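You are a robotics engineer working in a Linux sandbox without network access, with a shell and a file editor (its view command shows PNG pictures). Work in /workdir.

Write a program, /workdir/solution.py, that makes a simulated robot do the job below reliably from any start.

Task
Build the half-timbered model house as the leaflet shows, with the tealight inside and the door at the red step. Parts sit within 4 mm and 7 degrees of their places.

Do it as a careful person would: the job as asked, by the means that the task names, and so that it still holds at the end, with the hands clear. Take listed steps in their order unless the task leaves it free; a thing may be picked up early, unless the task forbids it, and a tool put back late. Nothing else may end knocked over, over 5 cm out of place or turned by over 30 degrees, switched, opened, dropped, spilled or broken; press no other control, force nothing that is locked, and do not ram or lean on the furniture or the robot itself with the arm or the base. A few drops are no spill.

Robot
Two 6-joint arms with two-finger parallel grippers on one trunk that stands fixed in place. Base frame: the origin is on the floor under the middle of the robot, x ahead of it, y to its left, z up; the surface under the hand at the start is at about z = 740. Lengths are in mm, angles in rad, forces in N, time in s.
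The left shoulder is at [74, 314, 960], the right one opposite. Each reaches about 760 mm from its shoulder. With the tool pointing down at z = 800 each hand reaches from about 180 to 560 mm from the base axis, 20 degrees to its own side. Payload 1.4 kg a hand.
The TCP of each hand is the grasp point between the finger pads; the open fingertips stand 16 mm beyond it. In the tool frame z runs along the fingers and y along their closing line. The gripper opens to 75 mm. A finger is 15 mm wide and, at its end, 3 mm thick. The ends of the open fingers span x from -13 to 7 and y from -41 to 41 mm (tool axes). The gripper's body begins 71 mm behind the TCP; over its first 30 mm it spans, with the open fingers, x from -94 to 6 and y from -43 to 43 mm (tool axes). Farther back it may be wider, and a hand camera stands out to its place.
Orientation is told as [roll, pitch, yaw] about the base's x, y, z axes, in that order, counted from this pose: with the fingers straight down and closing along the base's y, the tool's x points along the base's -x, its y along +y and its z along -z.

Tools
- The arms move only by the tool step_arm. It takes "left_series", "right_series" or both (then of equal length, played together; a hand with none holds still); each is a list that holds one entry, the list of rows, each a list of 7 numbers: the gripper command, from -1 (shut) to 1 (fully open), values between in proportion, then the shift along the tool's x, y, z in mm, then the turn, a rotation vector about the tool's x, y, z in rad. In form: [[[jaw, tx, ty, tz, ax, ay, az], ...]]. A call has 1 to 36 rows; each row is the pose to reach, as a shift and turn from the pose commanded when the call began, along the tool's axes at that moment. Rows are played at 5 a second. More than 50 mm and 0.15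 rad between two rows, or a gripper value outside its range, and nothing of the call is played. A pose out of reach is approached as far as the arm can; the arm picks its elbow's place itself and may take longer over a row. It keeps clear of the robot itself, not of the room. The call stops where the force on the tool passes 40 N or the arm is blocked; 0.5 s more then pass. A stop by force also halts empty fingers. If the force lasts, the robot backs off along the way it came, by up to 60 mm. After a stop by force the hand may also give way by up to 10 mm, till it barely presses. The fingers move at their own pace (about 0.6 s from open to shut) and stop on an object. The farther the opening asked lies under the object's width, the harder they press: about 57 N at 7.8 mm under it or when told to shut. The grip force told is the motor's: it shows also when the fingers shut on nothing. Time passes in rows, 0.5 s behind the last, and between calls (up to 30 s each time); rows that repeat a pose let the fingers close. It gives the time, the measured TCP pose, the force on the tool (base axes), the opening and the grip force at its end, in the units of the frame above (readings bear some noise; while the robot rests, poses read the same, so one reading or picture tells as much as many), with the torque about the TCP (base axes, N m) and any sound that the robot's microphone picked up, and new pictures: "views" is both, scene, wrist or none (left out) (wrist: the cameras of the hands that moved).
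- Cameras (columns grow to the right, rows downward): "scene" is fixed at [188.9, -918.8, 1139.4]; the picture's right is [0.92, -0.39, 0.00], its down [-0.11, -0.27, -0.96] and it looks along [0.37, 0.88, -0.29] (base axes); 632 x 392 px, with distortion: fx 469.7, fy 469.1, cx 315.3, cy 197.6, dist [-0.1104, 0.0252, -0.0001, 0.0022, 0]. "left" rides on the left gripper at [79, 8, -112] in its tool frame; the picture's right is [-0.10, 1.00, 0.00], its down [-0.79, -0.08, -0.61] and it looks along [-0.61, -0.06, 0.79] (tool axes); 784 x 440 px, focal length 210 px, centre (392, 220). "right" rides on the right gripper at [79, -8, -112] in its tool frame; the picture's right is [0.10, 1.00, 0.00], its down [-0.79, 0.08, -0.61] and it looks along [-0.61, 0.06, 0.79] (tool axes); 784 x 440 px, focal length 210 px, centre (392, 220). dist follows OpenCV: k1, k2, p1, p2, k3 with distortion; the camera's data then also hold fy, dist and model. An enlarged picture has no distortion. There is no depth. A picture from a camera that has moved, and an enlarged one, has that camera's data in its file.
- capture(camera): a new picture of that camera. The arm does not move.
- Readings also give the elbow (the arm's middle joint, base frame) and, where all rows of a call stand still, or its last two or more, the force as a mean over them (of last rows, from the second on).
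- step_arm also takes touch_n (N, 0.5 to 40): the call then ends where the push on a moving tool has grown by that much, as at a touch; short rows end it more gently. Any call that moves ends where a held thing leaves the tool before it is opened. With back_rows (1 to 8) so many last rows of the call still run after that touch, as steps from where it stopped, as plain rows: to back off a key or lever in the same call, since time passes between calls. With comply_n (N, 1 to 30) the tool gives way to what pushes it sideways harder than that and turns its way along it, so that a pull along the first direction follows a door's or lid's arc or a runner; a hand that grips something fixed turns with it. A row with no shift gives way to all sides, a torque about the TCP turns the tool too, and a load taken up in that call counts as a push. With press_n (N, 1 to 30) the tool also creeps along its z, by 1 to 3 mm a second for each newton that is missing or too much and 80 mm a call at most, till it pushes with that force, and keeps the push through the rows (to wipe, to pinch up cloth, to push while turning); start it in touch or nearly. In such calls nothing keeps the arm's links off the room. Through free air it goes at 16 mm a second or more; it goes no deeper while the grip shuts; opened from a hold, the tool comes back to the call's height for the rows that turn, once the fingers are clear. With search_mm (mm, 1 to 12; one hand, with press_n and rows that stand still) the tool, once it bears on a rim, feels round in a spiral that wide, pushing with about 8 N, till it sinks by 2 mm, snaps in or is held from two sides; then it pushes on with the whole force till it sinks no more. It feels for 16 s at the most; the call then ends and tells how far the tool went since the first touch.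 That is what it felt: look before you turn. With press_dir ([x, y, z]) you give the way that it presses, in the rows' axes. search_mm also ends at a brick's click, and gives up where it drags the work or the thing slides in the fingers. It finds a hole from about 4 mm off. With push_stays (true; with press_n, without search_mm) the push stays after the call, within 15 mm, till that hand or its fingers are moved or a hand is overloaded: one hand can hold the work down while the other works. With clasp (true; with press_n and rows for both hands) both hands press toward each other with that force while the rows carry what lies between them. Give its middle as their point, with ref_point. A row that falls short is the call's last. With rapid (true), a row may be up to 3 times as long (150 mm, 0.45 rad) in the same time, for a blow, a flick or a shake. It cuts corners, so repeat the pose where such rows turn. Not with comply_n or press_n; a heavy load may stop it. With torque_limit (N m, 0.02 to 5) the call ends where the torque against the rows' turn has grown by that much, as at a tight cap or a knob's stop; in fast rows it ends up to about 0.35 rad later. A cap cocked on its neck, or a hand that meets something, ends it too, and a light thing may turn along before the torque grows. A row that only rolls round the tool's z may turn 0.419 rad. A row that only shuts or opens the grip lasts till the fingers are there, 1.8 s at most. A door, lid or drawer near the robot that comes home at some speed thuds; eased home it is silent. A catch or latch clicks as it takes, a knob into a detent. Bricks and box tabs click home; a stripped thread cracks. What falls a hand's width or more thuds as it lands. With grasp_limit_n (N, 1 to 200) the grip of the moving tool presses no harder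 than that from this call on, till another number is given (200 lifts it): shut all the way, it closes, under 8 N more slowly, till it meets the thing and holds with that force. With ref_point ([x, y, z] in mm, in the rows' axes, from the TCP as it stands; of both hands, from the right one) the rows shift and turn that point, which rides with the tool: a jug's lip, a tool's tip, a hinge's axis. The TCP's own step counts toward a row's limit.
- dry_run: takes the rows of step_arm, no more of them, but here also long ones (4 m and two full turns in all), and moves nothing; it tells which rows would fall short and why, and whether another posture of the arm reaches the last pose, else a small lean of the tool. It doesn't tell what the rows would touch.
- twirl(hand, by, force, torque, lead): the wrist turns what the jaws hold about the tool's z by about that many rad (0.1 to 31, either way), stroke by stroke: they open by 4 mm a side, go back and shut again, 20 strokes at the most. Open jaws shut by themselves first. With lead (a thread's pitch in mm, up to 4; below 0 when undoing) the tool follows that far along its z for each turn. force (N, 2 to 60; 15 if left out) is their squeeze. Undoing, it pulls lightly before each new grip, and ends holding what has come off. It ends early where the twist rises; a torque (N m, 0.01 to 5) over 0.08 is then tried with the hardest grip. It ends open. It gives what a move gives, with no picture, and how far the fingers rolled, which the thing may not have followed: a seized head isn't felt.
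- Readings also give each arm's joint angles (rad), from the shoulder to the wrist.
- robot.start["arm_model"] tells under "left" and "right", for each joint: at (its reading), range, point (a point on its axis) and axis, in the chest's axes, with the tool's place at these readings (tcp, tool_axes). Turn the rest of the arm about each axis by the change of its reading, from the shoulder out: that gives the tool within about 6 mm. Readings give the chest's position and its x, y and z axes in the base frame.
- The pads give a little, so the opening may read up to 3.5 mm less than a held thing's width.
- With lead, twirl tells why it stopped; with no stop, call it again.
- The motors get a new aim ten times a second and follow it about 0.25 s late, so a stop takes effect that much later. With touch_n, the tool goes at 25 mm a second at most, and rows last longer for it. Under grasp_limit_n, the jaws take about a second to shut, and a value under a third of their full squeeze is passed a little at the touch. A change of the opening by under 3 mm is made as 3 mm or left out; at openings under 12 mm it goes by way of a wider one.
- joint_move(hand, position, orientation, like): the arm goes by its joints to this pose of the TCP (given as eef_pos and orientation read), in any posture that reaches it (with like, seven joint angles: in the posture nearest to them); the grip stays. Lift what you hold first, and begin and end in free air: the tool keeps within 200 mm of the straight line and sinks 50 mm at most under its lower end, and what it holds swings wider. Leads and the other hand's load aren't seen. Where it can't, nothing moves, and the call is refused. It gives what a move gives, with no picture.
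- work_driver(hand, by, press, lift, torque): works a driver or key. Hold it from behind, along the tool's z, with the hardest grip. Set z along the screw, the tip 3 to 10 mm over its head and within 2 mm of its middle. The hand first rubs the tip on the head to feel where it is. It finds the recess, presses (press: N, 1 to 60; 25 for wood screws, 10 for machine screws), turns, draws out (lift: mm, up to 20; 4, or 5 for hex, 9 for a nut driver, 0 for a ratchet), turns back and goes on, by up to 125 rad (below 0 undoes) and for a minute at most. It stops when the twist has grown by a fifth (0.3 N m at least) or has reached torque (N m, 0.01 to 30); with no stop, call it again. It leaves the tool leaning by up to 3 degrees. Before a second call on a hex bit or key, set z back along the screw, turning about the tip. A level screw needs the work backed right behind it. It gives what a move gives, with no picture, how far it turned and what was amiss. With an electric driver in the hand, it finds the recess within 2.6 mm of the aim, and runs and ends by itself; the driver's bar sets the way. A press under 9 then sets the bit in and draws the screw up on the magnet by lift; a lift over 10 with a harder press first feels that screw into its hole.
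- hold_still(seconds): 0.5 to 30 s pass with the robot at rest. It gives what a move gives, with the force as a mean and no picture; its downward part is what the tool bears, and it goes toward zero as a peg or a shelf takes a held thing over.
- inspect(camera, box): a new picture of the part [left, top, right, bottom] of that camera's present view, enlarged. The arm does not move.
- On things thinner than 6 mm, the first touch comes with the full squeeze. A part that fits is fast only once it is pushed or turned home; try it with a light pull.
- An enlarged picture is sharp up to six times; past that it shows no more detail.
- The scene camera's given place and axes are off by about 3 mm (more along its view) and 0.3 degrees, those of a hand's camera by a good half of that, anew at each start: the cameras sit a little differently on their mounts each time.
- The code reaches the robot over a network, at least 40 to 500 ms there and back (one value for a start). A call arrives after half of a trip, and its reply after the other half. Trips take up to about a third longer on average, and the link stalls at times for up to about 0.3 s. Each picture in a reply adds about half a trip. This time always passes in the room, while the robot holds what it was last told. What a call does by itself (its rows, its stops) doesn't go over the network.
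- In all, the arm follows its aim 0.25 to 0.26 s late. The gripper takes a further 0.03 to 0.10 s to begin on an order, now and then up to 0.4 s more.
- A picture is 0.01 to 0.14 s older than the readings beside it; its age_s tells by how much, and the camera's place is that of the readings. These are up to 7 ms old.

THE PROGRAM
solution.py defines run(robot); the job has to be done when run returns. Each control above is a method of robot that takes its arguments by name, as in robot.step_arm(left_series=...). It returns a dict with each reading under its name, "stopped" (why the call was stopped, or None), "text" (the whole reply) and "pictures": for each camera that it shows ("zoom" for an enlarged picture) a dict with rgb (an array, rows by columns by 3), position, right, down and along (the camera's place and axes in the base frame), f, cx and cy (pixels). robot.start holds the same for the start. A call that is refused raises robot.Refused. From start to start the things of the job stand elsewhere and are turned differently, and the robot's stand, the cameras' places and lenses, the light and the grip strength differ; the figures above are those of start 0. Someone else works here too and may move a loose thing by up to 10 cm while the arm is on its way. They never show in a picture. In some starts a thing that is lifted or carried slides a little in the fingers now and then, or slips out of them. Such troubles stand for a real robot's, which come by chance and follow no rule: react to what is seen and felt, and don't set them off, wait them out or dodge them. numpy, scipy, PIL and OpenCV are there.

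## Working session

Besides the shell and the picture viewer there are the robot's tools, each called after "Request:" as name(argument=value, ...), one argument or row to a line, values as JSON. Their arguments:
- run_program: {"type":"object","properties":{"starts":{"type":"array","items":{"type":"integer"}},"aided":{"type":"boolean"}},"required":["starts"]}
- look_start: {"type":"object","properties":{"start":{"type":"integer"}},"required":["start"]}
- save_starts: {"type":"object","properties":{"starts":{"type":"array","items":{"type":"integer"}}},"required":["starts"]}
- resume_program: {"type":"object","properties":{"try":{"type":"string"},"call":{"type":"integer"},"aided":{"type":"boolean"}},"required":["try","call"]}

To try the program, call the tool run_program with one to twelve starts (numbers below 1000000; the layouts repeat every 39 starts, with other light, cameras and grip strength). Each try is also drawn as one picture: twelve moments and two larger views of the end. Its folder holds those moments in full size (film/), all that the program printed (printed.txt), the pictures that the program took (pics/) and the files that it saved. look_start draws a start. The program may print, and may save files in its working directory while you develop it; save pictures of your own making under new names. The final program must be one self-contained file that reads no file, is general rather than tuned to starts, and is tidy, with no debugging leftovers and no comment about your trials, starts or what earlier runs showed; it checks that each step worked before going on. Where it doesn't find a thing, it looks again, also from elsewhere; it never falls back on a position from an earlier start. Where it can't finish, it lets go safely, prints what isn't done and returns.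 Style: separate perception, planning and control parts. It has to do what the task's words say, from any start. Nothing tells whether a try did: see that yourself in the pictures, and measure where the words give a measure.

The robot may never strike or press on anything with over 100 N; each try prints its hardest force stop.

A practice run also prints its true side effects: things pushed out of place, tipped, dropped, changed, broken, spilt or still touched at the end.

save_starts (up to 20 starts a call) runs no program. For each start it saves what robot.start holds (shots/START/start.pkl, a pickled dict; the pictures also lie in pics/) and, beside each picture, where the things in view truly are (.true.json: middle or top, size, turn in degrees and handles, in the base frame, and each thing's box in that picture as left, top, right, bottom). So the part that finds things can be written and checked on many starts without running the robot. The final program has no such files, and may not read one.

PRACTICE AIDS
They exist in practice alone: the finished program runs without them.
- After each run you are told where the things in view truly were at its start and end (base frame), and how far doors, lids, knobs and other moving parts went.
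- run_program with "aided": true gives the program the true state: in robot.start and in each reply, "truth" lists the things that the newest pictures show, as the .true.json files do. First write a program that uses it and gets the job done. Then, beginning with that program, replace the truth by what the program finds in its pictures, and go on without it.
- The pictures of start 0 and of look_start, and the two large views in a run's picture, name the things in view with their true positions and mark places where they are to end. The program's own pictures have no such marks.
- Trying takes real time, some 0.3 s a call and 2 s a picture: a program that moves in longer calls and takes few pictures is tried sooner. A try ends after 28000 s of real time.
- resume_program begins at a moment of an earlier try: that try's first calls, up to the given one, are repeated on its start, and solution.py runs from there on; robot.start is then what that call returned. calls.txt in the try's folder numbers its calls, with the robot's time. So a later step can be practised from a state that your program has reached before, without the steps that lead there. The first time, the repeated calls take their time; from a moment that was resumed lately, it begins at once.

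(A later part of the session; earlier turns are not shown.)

```bash
cd /workdir && cat src/25_arm.py src/60_control.py
```

```text
# ======================================================================
# The robot: kinematics and bodies. Side is +1 for the right arm, -1 for the left
# ======================================================================

JOINT_LOW = np.array([-1.7, -0.9, 0.44, -1.52, 0.3, -2.04])
JOINT_HIGH = np.array([1.7, 1.9, 2.7, 1.52, 2.84, 2.04])
UPPER_ARM, FOREARM, ELBOW_SET, WRIST, WRIST_SKEW = 264.0, 245.0, 60.0, 73.5, 0.0058
TCP = np.array([44.0, 0.0, 166.8])
FINGERS_DOWN = np.diag([-1.0, 1.0, -1.0])
PAD = 8.0  # from the TCP to the middle of the part of the fingers that grips
FULL_OPENING = 75.0


def arm_base(side):
    return np.array([60.0, -300.0 * side, 960.0])


def chain(q, side):
    """A point on each joint's axis, the axes, and the tool's pose."""
    turn = rot_z(side * q[..., 0])
    points, axes = [arm_base(side) + 0 * turn[..., 0]], [side * turn[..., 2]]
    point = points[0] + 20 * turn[..., 0]
    for angle, link in ((q[..., 1], (0, 0, UPPER_ARM)), (q[..., 2], (-ELBOW_SET, 0, FOREARM)),
                        (q[..., 3] + WRIST_SKEW, (0, 0, WRIST))):
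        points.append(point)
        axes.append(turn[..., 1])
        turn = turn @ rot_y(angle)
        point = point + turn @ link
    axes.append(side * turn[..., 0])
    turn = turn @ rot_x(side * (q[..., 4] - np.pi / 2))
    axes.append(side * turn[..., 2])
    turn = turn @ rot_z(side * q[..., 5])
    return np.stack(points + [point, point], -2), np.stack(axes, -2), pose(point + turn @ TCP, turn)


def forward(q, side):
    return chain(q, side)[2]


def tool_jacobian(q, side):
    """Speed and spin of the TCP for each joint, in the base's axes."""
    points, axes, tool = chain(q, side)
    return np.vstack([np.cross(axes, tool[:3, 3] - points).T, axes.T])


def joints_for(tools, side):
    """Joint angles for tool poses; a pose out of reach gets a straight elbow."""
    turn = tools[..., :3, :3]
    centre = tools[..., :3, 3] - turn @ TCP - arm_base(side)
    swing = np.arctan2(centre[..., 1], centre[..., 0])
    cos, sin = np.cos(swing)[..., None], np.sin(swing)[..., None]
    outward = cos * turn[..., 0, :] + sin * turn[..., 1, :]
    across = cos * turn[..., 1, :] - sin * turn[..., 0, :]
    pitch = np.arctan2(outward[..., 2], turn[..., 2, 2]) % (2 * np.pi)
    cos, sin = np.cos(pitch), np.sin(pitch)
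    first = cos[..., None] * outward - sin[..., None] * turn[..., 2, :]
    tilt = np.arcsin(np.clip(-across[..., 2], -1, 1))
    roll = np.arctan2(-first[..., 1], first[..., 0])
    out = np.hypot(centre[..., 0], centre[..., 1]) - 20 - WRIST * sin
    up = centre[..., 2] - WRIST * cos
    lower = np.hypot(FOREARM, ELBOW_SET)
    bend_cos = (out ** 2 + up ** 2 - UPPER_ARM ** 2 - lower ** 2) / (2 * UPPER_ARM * lower)
    bend = np.arccos(np.clip(bend_cos, -1, 1))
    shoulder = np.arctan2(out, up) - np.arctan2(lower * np.sin(bend), UPPER_ARM + lower * np.cos(bend))
    elbow = bend + np.arctan2(ELBOW_SET, FOREARM)
    return np.stack([side * swing, shoulder, elbow, pitch - shoulder - elbow - WRIST_SKEW,
                     side * tilt + np.pi / 2, side * roll], -1)


def joint_room(q):
    """How far the joints stay from the limits that they work well within (below 0: beyond)."""
    return np.minimum(q - JOINT_LOW, JOINT_HIGH - q).min(-1)


def finger_shape(sign, grow=0.0):
    sections = [(16 + grow, -7, 7, 3), (0, -17, 7.5, 6.5), (-27, -41, 9, 13), (-48, -76, 10, 21), (-62, -96, 10, 25)]
    outlines = [rectangle(x0 - grow, x1 + grow, -sign * grow, sign * (thick + grow)) for _, x0, x1, thick in sections]
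    return Shape([taper(outlines[k + 1], outlines[k], sections[k + 1][0], sections[k][0], HAND)
                  for k in range(len(sections) - 1)])


FINGERS = {sign: finger_shape(sign) for sign in (-1, 1)}
FINGER_SHADES = {sign: finger_shape(sign, 1.5) for sign in (-1, 1)}
PALM = Shape([block(-96, 10, -48, 48, -92, -62, HAND), prism(circle(30, -44, 0, 8), -167, -92, HAND),
              block(-92, -68, -25, 25, -122, -92, HAND)])
CAMERA_MOUNT = Shape([block(72, 102, -23, 23, -138, -106, HAND), block(-20, 72, -15, 15, -133, -117, HAND)])
LINK_BALL = Shape([prism(circle(45, sides=8), -45, 45, HAND)])
STAND = Shape([block(-100, 166, -435, 435, 795, 850, HAND)])


def hand_bodies(opening, fingers=FINGERS):
    """The hand's shapes with their poses in the tool's frame; the fingers come first."""
    return [(fingers[s], pose((0, s * opening / 2, 0))) for s in (-1, 1)] + [(PALM, np.eye(4)), (CAMERA_MOUNT, np.eye(4))]


def link_balls(points):
    """Centres of balls that cover the arm between its joints, from the shoulder to the wrist."""
    shares = np.r_[np.arange(0, 2, 0.2), 2, 2.5, 3]
    return np.maximum(1 - np.abs(shares[:, None] - np.arange(4)), 0) @ points[..., 1:5, :]
# ======================================================================
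# Control: moving the soft arms along planned ways
# ======================================================================

ROW_SHIFT, ROW_TURN, MOST_ROWS = 44.0, 0.13, 36
STIFFNESS = np.array([76.0, 80.0, 70.0, 10.5, 10.0, 10.0]) * 1000  # N mm for one rad
FRICTION = np.array([4.5, 15.0, 9.0, 5.0, 9.0, 8.0]) / 1000  # how far a joint lags its command
SHAKE = np.array([6.0, 16.0, -13.0, 8.0, 10.0, 8.0]) / 1000  # just frees every joint
DYING_SHAKE = np.array([2.2, -2.0, 1.8, -1.6, 1.4, -1.2, 1.0, 0.0])[:, None] * SHAKE
STRAIGHT_ELBOW = 0.34
STRETCHED = 0.8  # from this angle of the shoulder on, the arm swings for a while after a move
HARDEST_PUSH, DRAG_PRESS = 14.0, 4.5


class Trouble(Exception):
    """A step didn't go as planned."""


class Missing(Trouble):
    def __init__(self, thing):
        super().__init__(f"the {thing.kind.name} isn't where it was")
        self.thing = thing


def read_pose(reply, name):
    return pose(reply[name + "_eef_pos"], Rotation.from_euler("xyz", reply[name + "_orientation"]).as_matrix() @ FINGERS_DOWN)


def paced(path, side, pace):
    """Picks rows from a dense path of joint angles, easing in and out; at pace 1 they are the longest allowed."""
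    tools = forward(path, side)
    shifts = np.linalg.norm(np.diff(tools[:, :3, 3], axis=0), axis=1)
    turns = np.linalg.norm(np.diff(tools[:, :3, :3], axis=0), axis=(1, 2)) * ROOT_HALF
    effort = np.r_[0, np.cumsum(np.maximum(shifts / ROW_SHIFT, turns / ROW_TURN) + 1e-9)]
    for count in itertools.count(1):
        steps = np.minimum(pace, 0.35 * np.minimum(np.arange(1, count + 1), np.arange(count, 0, -1)))
        if steps.sum() >= effort[-1]:
            marks = np.cumsum(steps) / steps.sum() * effort[-1]
            return np.stack([np.interp(marks, effort, column) for column in path.T], 1)


def against_friction(start, rows):
    """Leads each joint by its lag, in the direction in which it is about to move."""
    before, after = np.vstack([start, start, rows])[:len(rows)], np.vstack([rows, rows[-1], rows[-1]])[2:]
    return rows + FRICTION * np.clip((after - before) / (0.3 * FRICTION), -1, 1)


def push_lead(joints, side, force, point=(0, 0, 0)):
    """How far the commands have to lead the joints for a point on the tool to push with a force."""
    lever = forward(joints, side)[:3, :3] @ point
    return tool_jacobian(joints, side).T @ np.r_[force, np.cross(lever, force)] / STIFFNESS


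class Arm:
    """Commands one arm. Rows are joint angles as the motors read them; poses are true ones."""

    def __init__(self, robot, world, hand):
        self.robot, self.world, self.hand = robot, world, hand
        self.command, self.command_known, self.resting = None, False, True
        self.jaw, self.support = FULL_OPENING, 0.4 * UP  # the force that makes up for the arm's sag
        self.take_in(robot.start)

    def take_in(self, reply):
        name = self.hand.name
        self.posture = reply[name + "_joint angles"]
        self.world.take_readings(self.hand, joints_for(read_pose(reply, name), self.hand.side), reply[name + "_width"])

    def take_command(self):
        """Makes the present pose the commanded one, from which all rows count."""
        self.command = forward(self.hand.read_joints, self.hand.side)
        angles = Rotation.from_matrix(self.command[:3, :3] @ FINGERS_DOWN).as_euler("xyz")
        with contextlib.suppress(self.robot.Refused):
            self.take_in(self.robot.joint_move(hand=self.hand.name, position=self.command[:3, 3].tolist(),
                                               orientation=angles.tolist(), like=self.posture))
            self.command_known = True

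    def send(self, tools, jaws, **options):
        """Has the tool go through poses as they are read, in as few calls as the limits allow."""
        while tools:
            series, last = [], self.command
            while tools and len(series) < MOST_ROWS and gap(self.command, last)[1] < 2.4:
                share = 1 / max(1.0, *np.divide(gap(last, tools[0]), (49.0, 0.147)))
                self.jaw = jaws[0] if share < 1 else jaws.pop(0)
                last = blend(last, tools[0], share) if share < 1 else tools.pop(0)
                series.append([float(2 * self.jaw / FULL_OPENING - 1), *pose_twist(inverse(self.command) @ last).tolist()])
            try:
                reply = self.robot.step_arm(**{self.hand.name + "_series": [series]}, **options)
            except self.robot.Refused as refusal:
                raise Trouble(f"a move of the {self.hand.name} arm was refused: {refusal}") from None
            self.command = last
            self.take_in(reply)
            self.resting = self.hand.joints[1] < STRETCHED and np.linalg.norm(reply[self.hand.name + "_force"]) < 4
            if reply["stopped"] or "out of reach" in reply["text"]:
                self.command, self.command_known = read_pose(reply, self.hand.name), False
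                raise Trouble(f"the {self.hand.name} arm stopped: {reply['stopped'] or 'out of reach'}")

    def come_to_rest(self):
        """Waits till the arm has stopped swinging, since a picture is older than its readings."""
        for _ in range(6):
            if not self.resting:
                before = self.hand.pose
                self.take_in(self.robot.hold_still(seconds=0.5))
                self.resting = gap(before, self.hand.pose)[0] < 1.0

    def play(self, rows, jaws=None):
        if not self.command_known:
            self.take_command()
        side, force = self.hand.side, self.support + UP * sum(thing.kind.weight for thing in self.world.riders(self.hand))
        rows = np.array([row + push_lead(row, side, force) for row in rows])
        rows[:, 2] = np.maximum(rows[:, 2], STRAIGHT_ELBOW)
        self.send(list(forward(rows, side)), [self.jaw] * len(rows) if jaws is None else jaws)

    def rows_for(self, tools):
        rows = self.hand.reading_for(joints_for(tools, self.hand.side))
        if joint_room(rows).min() < -0.05:
            raise Trouble(f"the {self.hand.name} arm can't reach that far")
        return rows

    def travel(self, corners, opening=None):
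        """Follows a path of true joint angles through free air."""
        path = np.vstack([np.linspace(a, b, 40) for a, b in zip(corners, corners[1:])])
        rows = paced(self.hand.reading_for(path), self.hand.side, 1.0)
        rows = np.vstack([against_friction(self.hand.read_joints, rows), rows[-1]])
        half = len(rows) // 2
        self.play(rows, [self.jaw] * half + [self.jaw if opening is None else opening] * (len(rows) - half))

    def straight_rows(self, tools, pace):
        rows, at = [], self.hand.pose
        for tool in tools:
            path = self.rows_for(np.array([blend(at, tool, share) for share in np.linspace(0, 1, 12)]))
            rows.append(against_friction(path[0], paced(path, self.hand.side, pace)))
            at = tool
        return np.vstack(rows), path[-1]

    def glide(self, *tools, pace=0.35):
        """Moves the tool along straight lines."""
        rows, end = self.straight_rows(tools, pace)
        self.play(np.vstack([rows, rows[-1], end]))

    def settle(self, tool, point=(0, 0, 0), within=1.0, pace=0.35, tries=3):
        """Brings a point on the tool to rest at its place, shaking the joints free of their friction."""
        rows, end = self.straight_rows([tool], pace)
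        for attempt in range(tries):
            lead_in = rows if attempt == 0 and gap(self.hand.pose, tool)[0] > 6 else np.zeros((0, 6))
            self.play(np.vstack([lead_in, end + DYING_SHAKE]))
            miss = apply(tool, point) - apply(self.hand.pose, point)
            self.support = np.clip(self.support + 0.05 * miss.clip(-3, 3), -2, 2)
            if np.linalg.norm(miss) < within:
                break

    def press(self, tools, forces, point=(0, 0, 0)):
        """Goes through poses and pushes, one for each row, with shaking joints."""
        rows = self.rows_for(np.array(tools)) + [push_lead(self.hand.joints, self.hand.side, force, point) for force in forces]
        self.play(np.vstack([rows + 1.3 * SHAKE * (-1.0) ** np.arange(len(rows))[:, None], rows[-1]]))

    def push(self, tools, tip, force, down):
        """Pushes a load along a path with a point of the tool, and fits the force to how far that lags."""
        self.press([blend(self.hand.pose, tools[0], share) for share in (0.3, 0.6, 0.9, 1, 1)],
                   np.outer([0, 0.2, 0.5, 0.8, 1], -down * UP), tip)
        applied = 0.0
        for before, tool in zip(tools, tools[1:]):
            way = unit((tool - before)[:3, 3] * (1, 1, 0))
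            shares = np.linspace(0, 1, 4 + int(abs(force - applied) / 2))[1:]
            self.press([blend(before, tool, share) for share in shares],
                       np.outer(applied + shares * (force - applied), way) - down * UP, tip)
            lag = (apply(tool, tip) - apply(self.hand.pose, tip)) @ way
            applied, force = force, np.clip(force + 0.08 * np.clip(lag, -15, 15), 0, HARDEST_PUSH)

    def drag(self, tools, tip):
        """Presses a point of the tool on a thing and draws it along a path, briskly so that the point doesn't creep."""
        self.press([blend(self.hand.pose, tools[0], share) for share in (0.3, 0.6, 0.9, 1, 1, 1)],
                   np.outer([0, 0.2, 0.4, 0.6, 0.8, 1], -DRAG_PRESS * UP), tip)
        first, *path = self.rows_for(tools[::2])
        force = DRAG_PRESS * (0.5 * unit((tools[-1] - tools[0])[:3, 3] * (1, 1, 0)) - UP)
        rows = against_friction(first, np.array(path)) + [push_lead(row, self.hand.side, force, tip) for row in path]
        self.play(np.vstack([rows, rows[-1]]))

    def relax(self):
        self.play([self.hand.read_joints] * 2)

    def set_jaw(self, opening, **options):
        """Opens or shuts the fingers while the arm stays as it is."""
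        self.send([self.command] * 2, [opening] * 2, **options)
```

```bash
cd /workdir && cat src/50_room.py src/40_world.py
```

```text
# ======================================================================
# Planning: keeping clear of things
# ======================================================================

TRAVEL_GAP = 15.0
SPARE_GAP = 22.0  # on top of that, where it costs no long detour
LINK_GAP = 55.0
NEAR = 10.0  # clearances beyond this are all as good
PILLAR = Shape([prism(circle(65, sides=8), -110, 130, HAND)])
HAND_BERTH = Shape([block(-135, 140, -85, 85, -180, 55, HAND)])  # what each arm leaves to the other
LINK_BERTH = Shape([prism(circle(88, sides=8), -88, 88, HAND)])
JOINT_WEIGHTS = np.array([450.0, 450.0, 350.0, 250.0, 200.0, 150.0])  # mm of travel for one rad


def raise_to_top(heights, shape, place):
    """Raises a height map to the top of a shape."""
    for solid in shape.solids:
        corners = apply(place, solid.corners)
        (i0, j0), (i1, j1) = cells_of(corners.min(0) - CELL), cells_of(corners.max(0) + CELL) + 1
        normals = solid.planes[:, :3] @ place[:3, :3].T
        offsets = solid.planes[:, 3] + normals @ place[:3, 3] + 0.55 * CELL * np.hypot(*normals[:, :2].T)
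        rise = np.where(np.abs(normals[:, 2]) < 1e-6, 1e-6, normals[:, 2])
        levels = (offsets - MAP_POINTS[i0:i1, j0:j1] @ normals[:, :2].T) / rise
        top = levels[..., rise > 0].min(-1, initial=corners[:, 2].max())
        bottom = levels[..., rise < 0].max(-1, initial=corners[:, 2].min())
        heights[i0:i1, j0:j1] = np.maximum(heights[i0:i1, j0:j1], np.where(top >= bottom, top, 0))


def probe_depth(probing, probed, places):
    """How near the edges of one shape, at these poses in another's frame, come to that other."""
    points = apply(places, probing.probes).reshape(-1, 3)
    points = points[((points > probed.low - NEAR) & (points < probed.high + NEAR)).all(1)]
    return probed.depths(points).min() if len(points) else NEAR


def clearance(movers, tools, bodies, enough=0.0):
    """How near shapes that ride on the tool come to the bodies, over these poses of the tool; exact down to enough."""
    least = NEAR
    for shape, inner in movers:
        places = tools @ inner
        corners = apply(places, shape.corners)
        low, high = corners.min((0, 1)) - NEAR, corners.max((0, 1)) + NEAR
        for body in bodies:
            if (body.low < high).all() and (body.high > low).all():
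                within = body.back @ places
                least = min(least, probe_depth(shape, body.shape, within), probe_depth(body.shape, shape, inverse(within)))
                if least < enough:
                    return least
    return least


def cover_of(movers):
    return np.vstack([apply(inner, shape.cover) for shape, inner in movers])


class Body:
    """A shape that stands still."""

    def __init__(self, shape, place):
        self.shape, self.place, self.back = shape, place, inverse(place)
        corners = apply(place, shape.corners)
        self.low, self.high = corners.min(0), corners.max(0)


class Room:
    """What one arm has to keep clear of: exactly near things, and by height maps on the way.

    In a tight spot, the usual clearances near things are cut by an allowance.
    """

    def __init__(self, hand, floor, bodies, heights=None, allowance=0.0):
        self.hand, self.floor, self.bodies, self.allowance = hand, floor, bodies, allowance
        self.heights = floor.copy() if heights is None else heights
        for body in bodies if heights is None else ():
            raise_to_top(self.heights, body.shape, body.place)

    def including(self, body):
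        heights = self.heights.copy()
        raise_to_top(heights, body.shape, body.place)
        return Room(self.hand, self.floor, self.bodies + [body], heights, self.allowance)

    def tightness(self, distance, least):
        return np.inf if distance < least - self.allowance else 1.5 * max(0.0, 1 - distance / NEAR) ** 2

    def hand_ceiling(self):
        heights = self.heights.copy()
        raise_to_top(heights, PILLAR, pose(arm_base(self.hand.side)))
        return cv2.dilate(heights, disc(TRAVEL_GAP)) + TRAVEL_GAP

    def link_ceiling(self):
        return cv2.dilate(self.heights, disc(LINK_GAP)) + LINK_GAP

    def link_headroom(self, points):
        balls = link_balls(points)
        return (balls[..., 2] - look_up(self.link_ceiling, balls)).min(-1)

    def headroom(self, q, cover):
        """How far the arm, and these points on its tool, stay above what travel has to clear."""
        points, _, tools = chain(q, self.hand.side)
        moved = apply(tools, cover)
        return np.minimum((moved[..., 2] - look_up(self.hand_ceiling, moved)).min(-1), self.link_headroom(points))

    def floor_clearance(self, movers, tools):
        moved = apply(tools, cover_of(movers))
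        corners = apply(tools, np.vstack([apply(inner, shape.corners) for shape, inner in movers]))
        return min((moved[..., 2] - look_up(self.floor, moved)).min(), corners[..., 2].min() - TABLE_Z)

    def way_to_free_air(self, tool, guided, direction, cover, least):
        """Offsets that lead the tool by a guided shift, and then along a direction, into free air."""
        first = np.linspace(0, 1, 2 + int(np.linalg.norm(guided) / 15))[:, None] * guided
        offsets = np.vstack([first, guided + np.arange(6, 220, 6)[:, None] * direction])
        q = joints_for(shifted(tool, offsets), self.hand.side)
        within = np.cumprod(joint_room(self.hand.reading_for(q)) > 0).sum()
        earliest = len(first) - 1 + int(np.ceil(least / 6))
        if within <= earliest:
            return None
        free = np.flatnonzero(self.headroom(q[earliest:within], cover) >= 0)
        if not len(free) or self.link_headroom(chain(q[0], self.hand.side)[0]) < -8:
            return None
        return offsets[:earliest + free[0] + 1], len(first) - 1

    def stopovers(self, start, goal, rng):
        """Postures through which a route may lead: some over each of its ends, and some at random."""
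        side, nodes = self.hand.side, []
        for end in (start, goal):
            tool = forward(end, side)
            outward = unit((tool[:3, 3] - arm_base(side)) * (1, 1, 0))
            offsets = [UP * rise + outward * reach for rise in (40, 90, 150, 220) for reach in (0, -0.7 * rise, 0.5 * rise)]
            nodes += list(joints_for(shifted(tool, offsets), side)) + list(end - np.outer((0.12, 0.3, 0.5), np.eye(6)[1]))
        shares = np.clip(rng.uniform(-0.4, 1.4, (120, 1)), 0, 1)
        jitter = rng.normal(size=(120, 6)) * [0.15, 0.2, 0.3, 0.3, 0.15, 0.2] + [0, -0.45, 0.1, 0.05, 0, 0]
        nodes = np.vstack([nodes, start + shares * (goal - start) + jitter * rng.uniform(0.4, 1.5, (120, 1))])
        return np.clip(nodes, JOINT_LOW + 0.1, JOINT_HIGH - 0.1)

    def route(self, start, goal, cover, rng):
        """Corners of a path in joint angles, and how deep it dips below the travel clearance."""
        ends = np.array([start, goal])
        allowance = np.minimum(self.headroom(ends, cover), 0)

        def dips(a, b):
            """How far a straight piece lies under the clearance that it needs, and under the one it should have."""
            for spacing in (45, 12):
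                q = np.linspace(a, b, int(np.linalg.norm((b - a) * JOINT_WEIGHTS) / spacing) + 3)
                from_ends = np.linalg.norm((q[:, None] - ends) * JOINT_WEIGHTS, axis=2)
                wanted = [np.where(from_ends < 50, allowance, 0).min(1) - 1, np.minimum(0.2 * from_ends.min(1) - 6, SPARE_GAP)]
                lack = np.maximum(wanted - self.headroom(q, cover), 0).max(1)
                if lack[0] > 0:
                    break
            return lack

        if dips(start, goal).max() < 3:
            return [start, goal], 0.0
        nodes = self.stopovers(start, goal, rng)
        nodes = np.vstack([ends, nodes[self.headroom(nodes, cover) > 8][:60]])
        lengths = np.linalg.norm((nodes[:, None] - nodes) * JOINT_WEIGHTS, axis=2) + 30
        known = {}
        while True:
            previous = dijkstra(lengths, indices=1, return_predecessors=True)[1]
            path = [0]
            while path[-1] != 1:
                path.append(previous[path[-1]])
            edges = [tuple(sorted(edge)) for edge in zip(path, path[1:])]
            fresh = [edge for edge in edges if edge not in known]
            if not fresh:
                return list(nodes[path]), max(known[edge][0] for edge in edges)
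            for i, j in fresh:
                known[i, j] = dips(nodes[i], nodes[j])
                lengths[i, j] = lengths[j, i] = lengths[i, j] + known[i, j] @ (400, 8)
# ======================================================================
# Perception: one Kalman filter over the arms' errors and the poses of all things
# ======================================================================

OFFSET_ERROR = np.array([1.5, 3.5, 4.0, 3.0, 2.0, 1.5]) * DEG  # of each joint's reading
FLEX_ERROR = np.array([0.0, 2.0, 2.0, 2.0, 2.0, 0.0]) * DEG  # under the hand's weight
PLAY_ERROR = np.array([0.2, 0.12, 0.12, 0.12, 0.25, 0.25]) * DEG
FIT_FLOOR = spread([0.12] * 3, [0.12 * DEG] * 3)  # what no picture tells better
RANGE_FLOOR = 0.005  # likewise for a distance from the camera, as a share of it
ON_TABLE = spread(150, 150, 0.3, 0.1 * DEG, 0.1 * DEG, 1.0)
FALLEN = spread(150, 150, 3.0, 6 * DEG, 6 * DEG, 1.0)


def stands_on_table(kind, place):
    return place[2, 2] > 0.999 and abs(place[2, 3] - TABLE_Z - kind.stand) < 2


def lying_doubt(kind, place):
    """The doubt about a thing that lies somewhere, in its own axes."""
    axes = adjoint(pose(kind.shape.middle, place[:3, :3].T))
    return axes @ (ON_TABLE if stands_on_table(kind, place) else FALLEN) @ axes.T


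class Node:
    """A frame with an uncertain pose on its support: the room (None), a hand or a thing."""

    def __init__(self, support, place, slot):
        self.support, self.place, self.slot = support, place, slot

    @property
    def pose(self):
        return self.place if self.support is None else self.support.pose @ self.place

    def jacobian(self, size):
        """How the filter's states move the frame, as twists in the base frame."""
        out = np.zeros((6, size)) if self.support is None else self.support.jacobian(size)
        out[:, self.slot] += adjoint(self.pose)
        return out

    def correct(self, change):
        self.place = self.place @ twist_pose(change[self.slot])


class Thing(Node):
    def __init__(self, kind, support, place, slot):
        super().__init__(support, place, slot)
        self.kind, self.seat = kind, None  # its goal, once it is built in
        self.futile = set()  # the shoves that hardly moved it
        self.haunts = []  # the seats that it was last taken from and bound for
        self.fumbles = 0  # the tries to set it down since it was taken

    @property
    def built(self):
        return self.seat is not None

    @property
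    def known(self):
        return self.pose[2, 3] > 0


class Hand:
    """An arm's readings, and its offsets, flex and play, which lead from them to the truth."""

    def __init__(self, name, slot):
        self.name, self.side, self.slot = name, 1 if name == "right" else -1, slot
        self.errors = np.zeros(18)
        self.support = self.camera = self.tint = None
        self.read_joints, self.opening = np.zeros(6), FULL_OPENING

    def loads(self, q):
        """The lever that the hand's weight has on each joint, in 300 mm."""
        points, axes, tool = chain(q, self.side)
        arms = apply(tool, (-44, 0, -110))[..., None, :] - points
        return (arms[..., 0] * axes[..., 1] - arms[..., 1] * axes[..., 0]) / 300

    def effects(self, q):
        """The joint errors that each state causes in this posture."""
        return np.hstack([np.eye(6), np.diag(self.loads(q)), np.eye(6)])

    def error_at(self, q):
        return self.errors[:6] + self.loads(q) * self.errors[6:12] + self.errors[12:]

    def reading_for(self, q):
        """What the joints read when they truly stand at these angles."""
        return q - self.error_at(q - self.error_at(q))

    def update(self):
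        self.joints = self.read_joints + self.error_at(self.read_joints)
        self.pose = forward(self.joints, self.side)

    def jacobian(self, size):
        points, axes, _ = chain(self.joints, self.side)
        out = np.zeros((6, size))
        out[:, self.slot] = np.vstack([np.cross(points, axes).T, axes.T]) @ self.effects(self.read_joints)
        return out

    def correct(self, change):
        self.errors = self.errors + change[self.slot]
        self.update()


class World:
    def __init__(self):
        self.covariance = np.zeros((0, 0))
        self.nodes, self.things, self.hands = [], [], []

    def new_slot(self, covariance):
        size = len(self.covariance)
        self.covariance = np.pad(self.covariance, (0, len(covariance)))
        self.covariance[size:, size:] = covariance
        return slice(size, size + len(covariance))

    def add_hand(self, name):
        hand = Hand(name, None)
        covariance = spread(OFFSET_ERROR, FLEX_ERROR, PLAY_ERROR)
        # The tool is turned by degrees, but displaced by some millimetres only.
        for q in (np.array([0.3, 0.4, 1.4, 1.3, 1.57, 0.0]), np.array([0.0, 0.9, 1.1, 0.7, 1.57, 0.0])):
            shift = tool_jacobian(q, hand.side)[:3] @ hand.effects(q)
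            spreading = covariance @ shift.T
            covariance -= spreading @ np.linalg.solve(shift @ spreading + 7.0 ** 2 * np.eye(3), spreading.T)
        hand.slot = self.new_slot(covariance)
        self.nodes.append(hand)
        self.hands.append(hand)
        return hand

    def add_camera(self, support, place, covariance):
        self.nodes.append(Node(support, place, self.new_slot(covariance)))
        return self.nodes[-1]

    def add_thing(self, kind, support, place, covariance):
        self.things.append(Thing(kind, support, place, self.new_slot(covariance)))
        self.nodes.append(self.things[-1])
        return self.things[-1]

    def take_readings(self, hand, joints, opening):
        """After a move, the play in the joints is in part a new one."""
        travel = np.abs(joints - hand.read_joints)
        if travel.max() > 1e-4:
            kept = np.exp(-travel / 0.5 - 0.15 * np.minimum(travel / 0.004, 1))
            play = np.arange(hand.slot.stop - 6, hand.slot.stop)
            self.covariance[play] *= kept[:, None]
            self.covariance[:, play] *= kept
            self.covariance[play, play] += (1 - kept ** 2) * PLAY_ERROR ** 2
            hand.errors[-6:] *= kept
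        hand.read_joints, hand.opening = joints, opening
        hand.update()

    def relative_jacobian(self, node, other):
        """How the states move a frame against another, as twists in the frame itself."""
        size = len(self.covariance)
        return adjoint(inverse(node.pose)) @ (node.jacobian(size) - (0 if other is None else other.jacobian(size)))

    def doubt(self, node, other):
        jacobian = self.relative_jacobian(node, other)
        return jacobian @ self.covariance @ jacobian.T

    def loosen(self, node, covariance):
        self.covariance[node.slot, node.slot] += covariance

    def reset(self, node, support, place, covariance):
        """Forgets what was known of a pose."""
        node.support, node.place = support, place
        self.covariance[node.slot] = self.covariance[:, node.slot] = 0
        self.loosen(node, covariance)

    def hand_over(self, node, support):
        """Lets a thing ride on another support from now on, where it is."""
        change = np.eye(len(self.covariance))
        change[node.slot] = self.relative_jacobian(node, support)
        node.place = node.pose if support is None else inverse(support.pose) @ node.pose
        node.support = support
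        self.covariance = change @ self.covariance @ change.T

    def absorb(self, node, other, place, information, pull=None):
        """Takes in a measurement of a frame's pose in another frame."""
        pull = np.zeros(6) if pull is None else pull
        applied = np.zeros(len(self.covariance))
        for _ in range(4):
            jacobian = self.relative_jacobian(node, other)
            believed = node.pose if other is None else inverse(other.pose) @ node.pose
            miss = pose_twist(inverse(believed) @ place) + jacobian @ applied
            spreading = self.covariance @ jacobian.T
            gain = spreading @ np.linalg.inv(np.eye(6) + information @ jacobian @ spreading)
            change = gain @ (information @ miss + pull) - applied
            for each in self.nodes:
                each.correct(change)
            applied += change
            if np.abs(jacobian @ change * [1, 1, 1, 100, 100, 100]).max() < 1.5:
                break
        self.covariance -= gain @ information @ spreading.T
        self.covariance = (self.covariance + self.covariance.T) / 2

    def absorb_fit(self, thing, camera, fit):
        """Takes in a fit, no surer than the floor allows about the middle of what was seen."""
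        middle = fit.edges.rows[:, :3].mean(0)
        lever, ray = adjoint(pose(middle)), np.r_[RANGE_FLOOR * (middle - inverse(fit.place)[:3, 3]), 0, 0, 0]
        soften = np.linalg.inv(np.eye(6) + fit.information @ lever @ (FIT_FLOOR + np.outer(ray, ray)) @ lever.T)
        self.absorb(thing, camera, fit.place, soften @ fit.information, soften @ fit.pull)

    def riders(self, support):
        return [thing for thing in self.things if thing.support is support]

    def carriers(self, kind):
        """The built parts on which a kind of part comes to rest."""
        return [thing for thing in self.things if thing.built and kind in CARRIERS and thing.kind is CARRIERS[kind][0]]

    def seat_pose(self, kind, goal):
        """Where a part's goal lies, given how the parts that carry it really stand."""
        carriers = self.carriers(kind) if goal.final else []
        if not carriers:
            return goal.pose
        meant, found = (np.vstack([apply(place, CARRIERS[kind][1]) for place in places])[:, :2] @ (1, 1j)
                        for places in zip(*((each.seat.place, each.place) for each in carriers)))
        turn = np.angle(np.vdot(meant - meant.mean(), found - found.mean()))
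        shift = found.mean() - np.exp(1j * turn) * meant.mean()
        return goal.support.pose @ flat_pose(shift.real, shift.imag, 0, turn) @ goal.place

    def group(self, thing):
        """A thing together with all that stands on it."""
        return Group([(thing.kind.shape, np.eye(4))] + [(rider.kind.shape, rider.place) for rider in self.riders(thing)])
```

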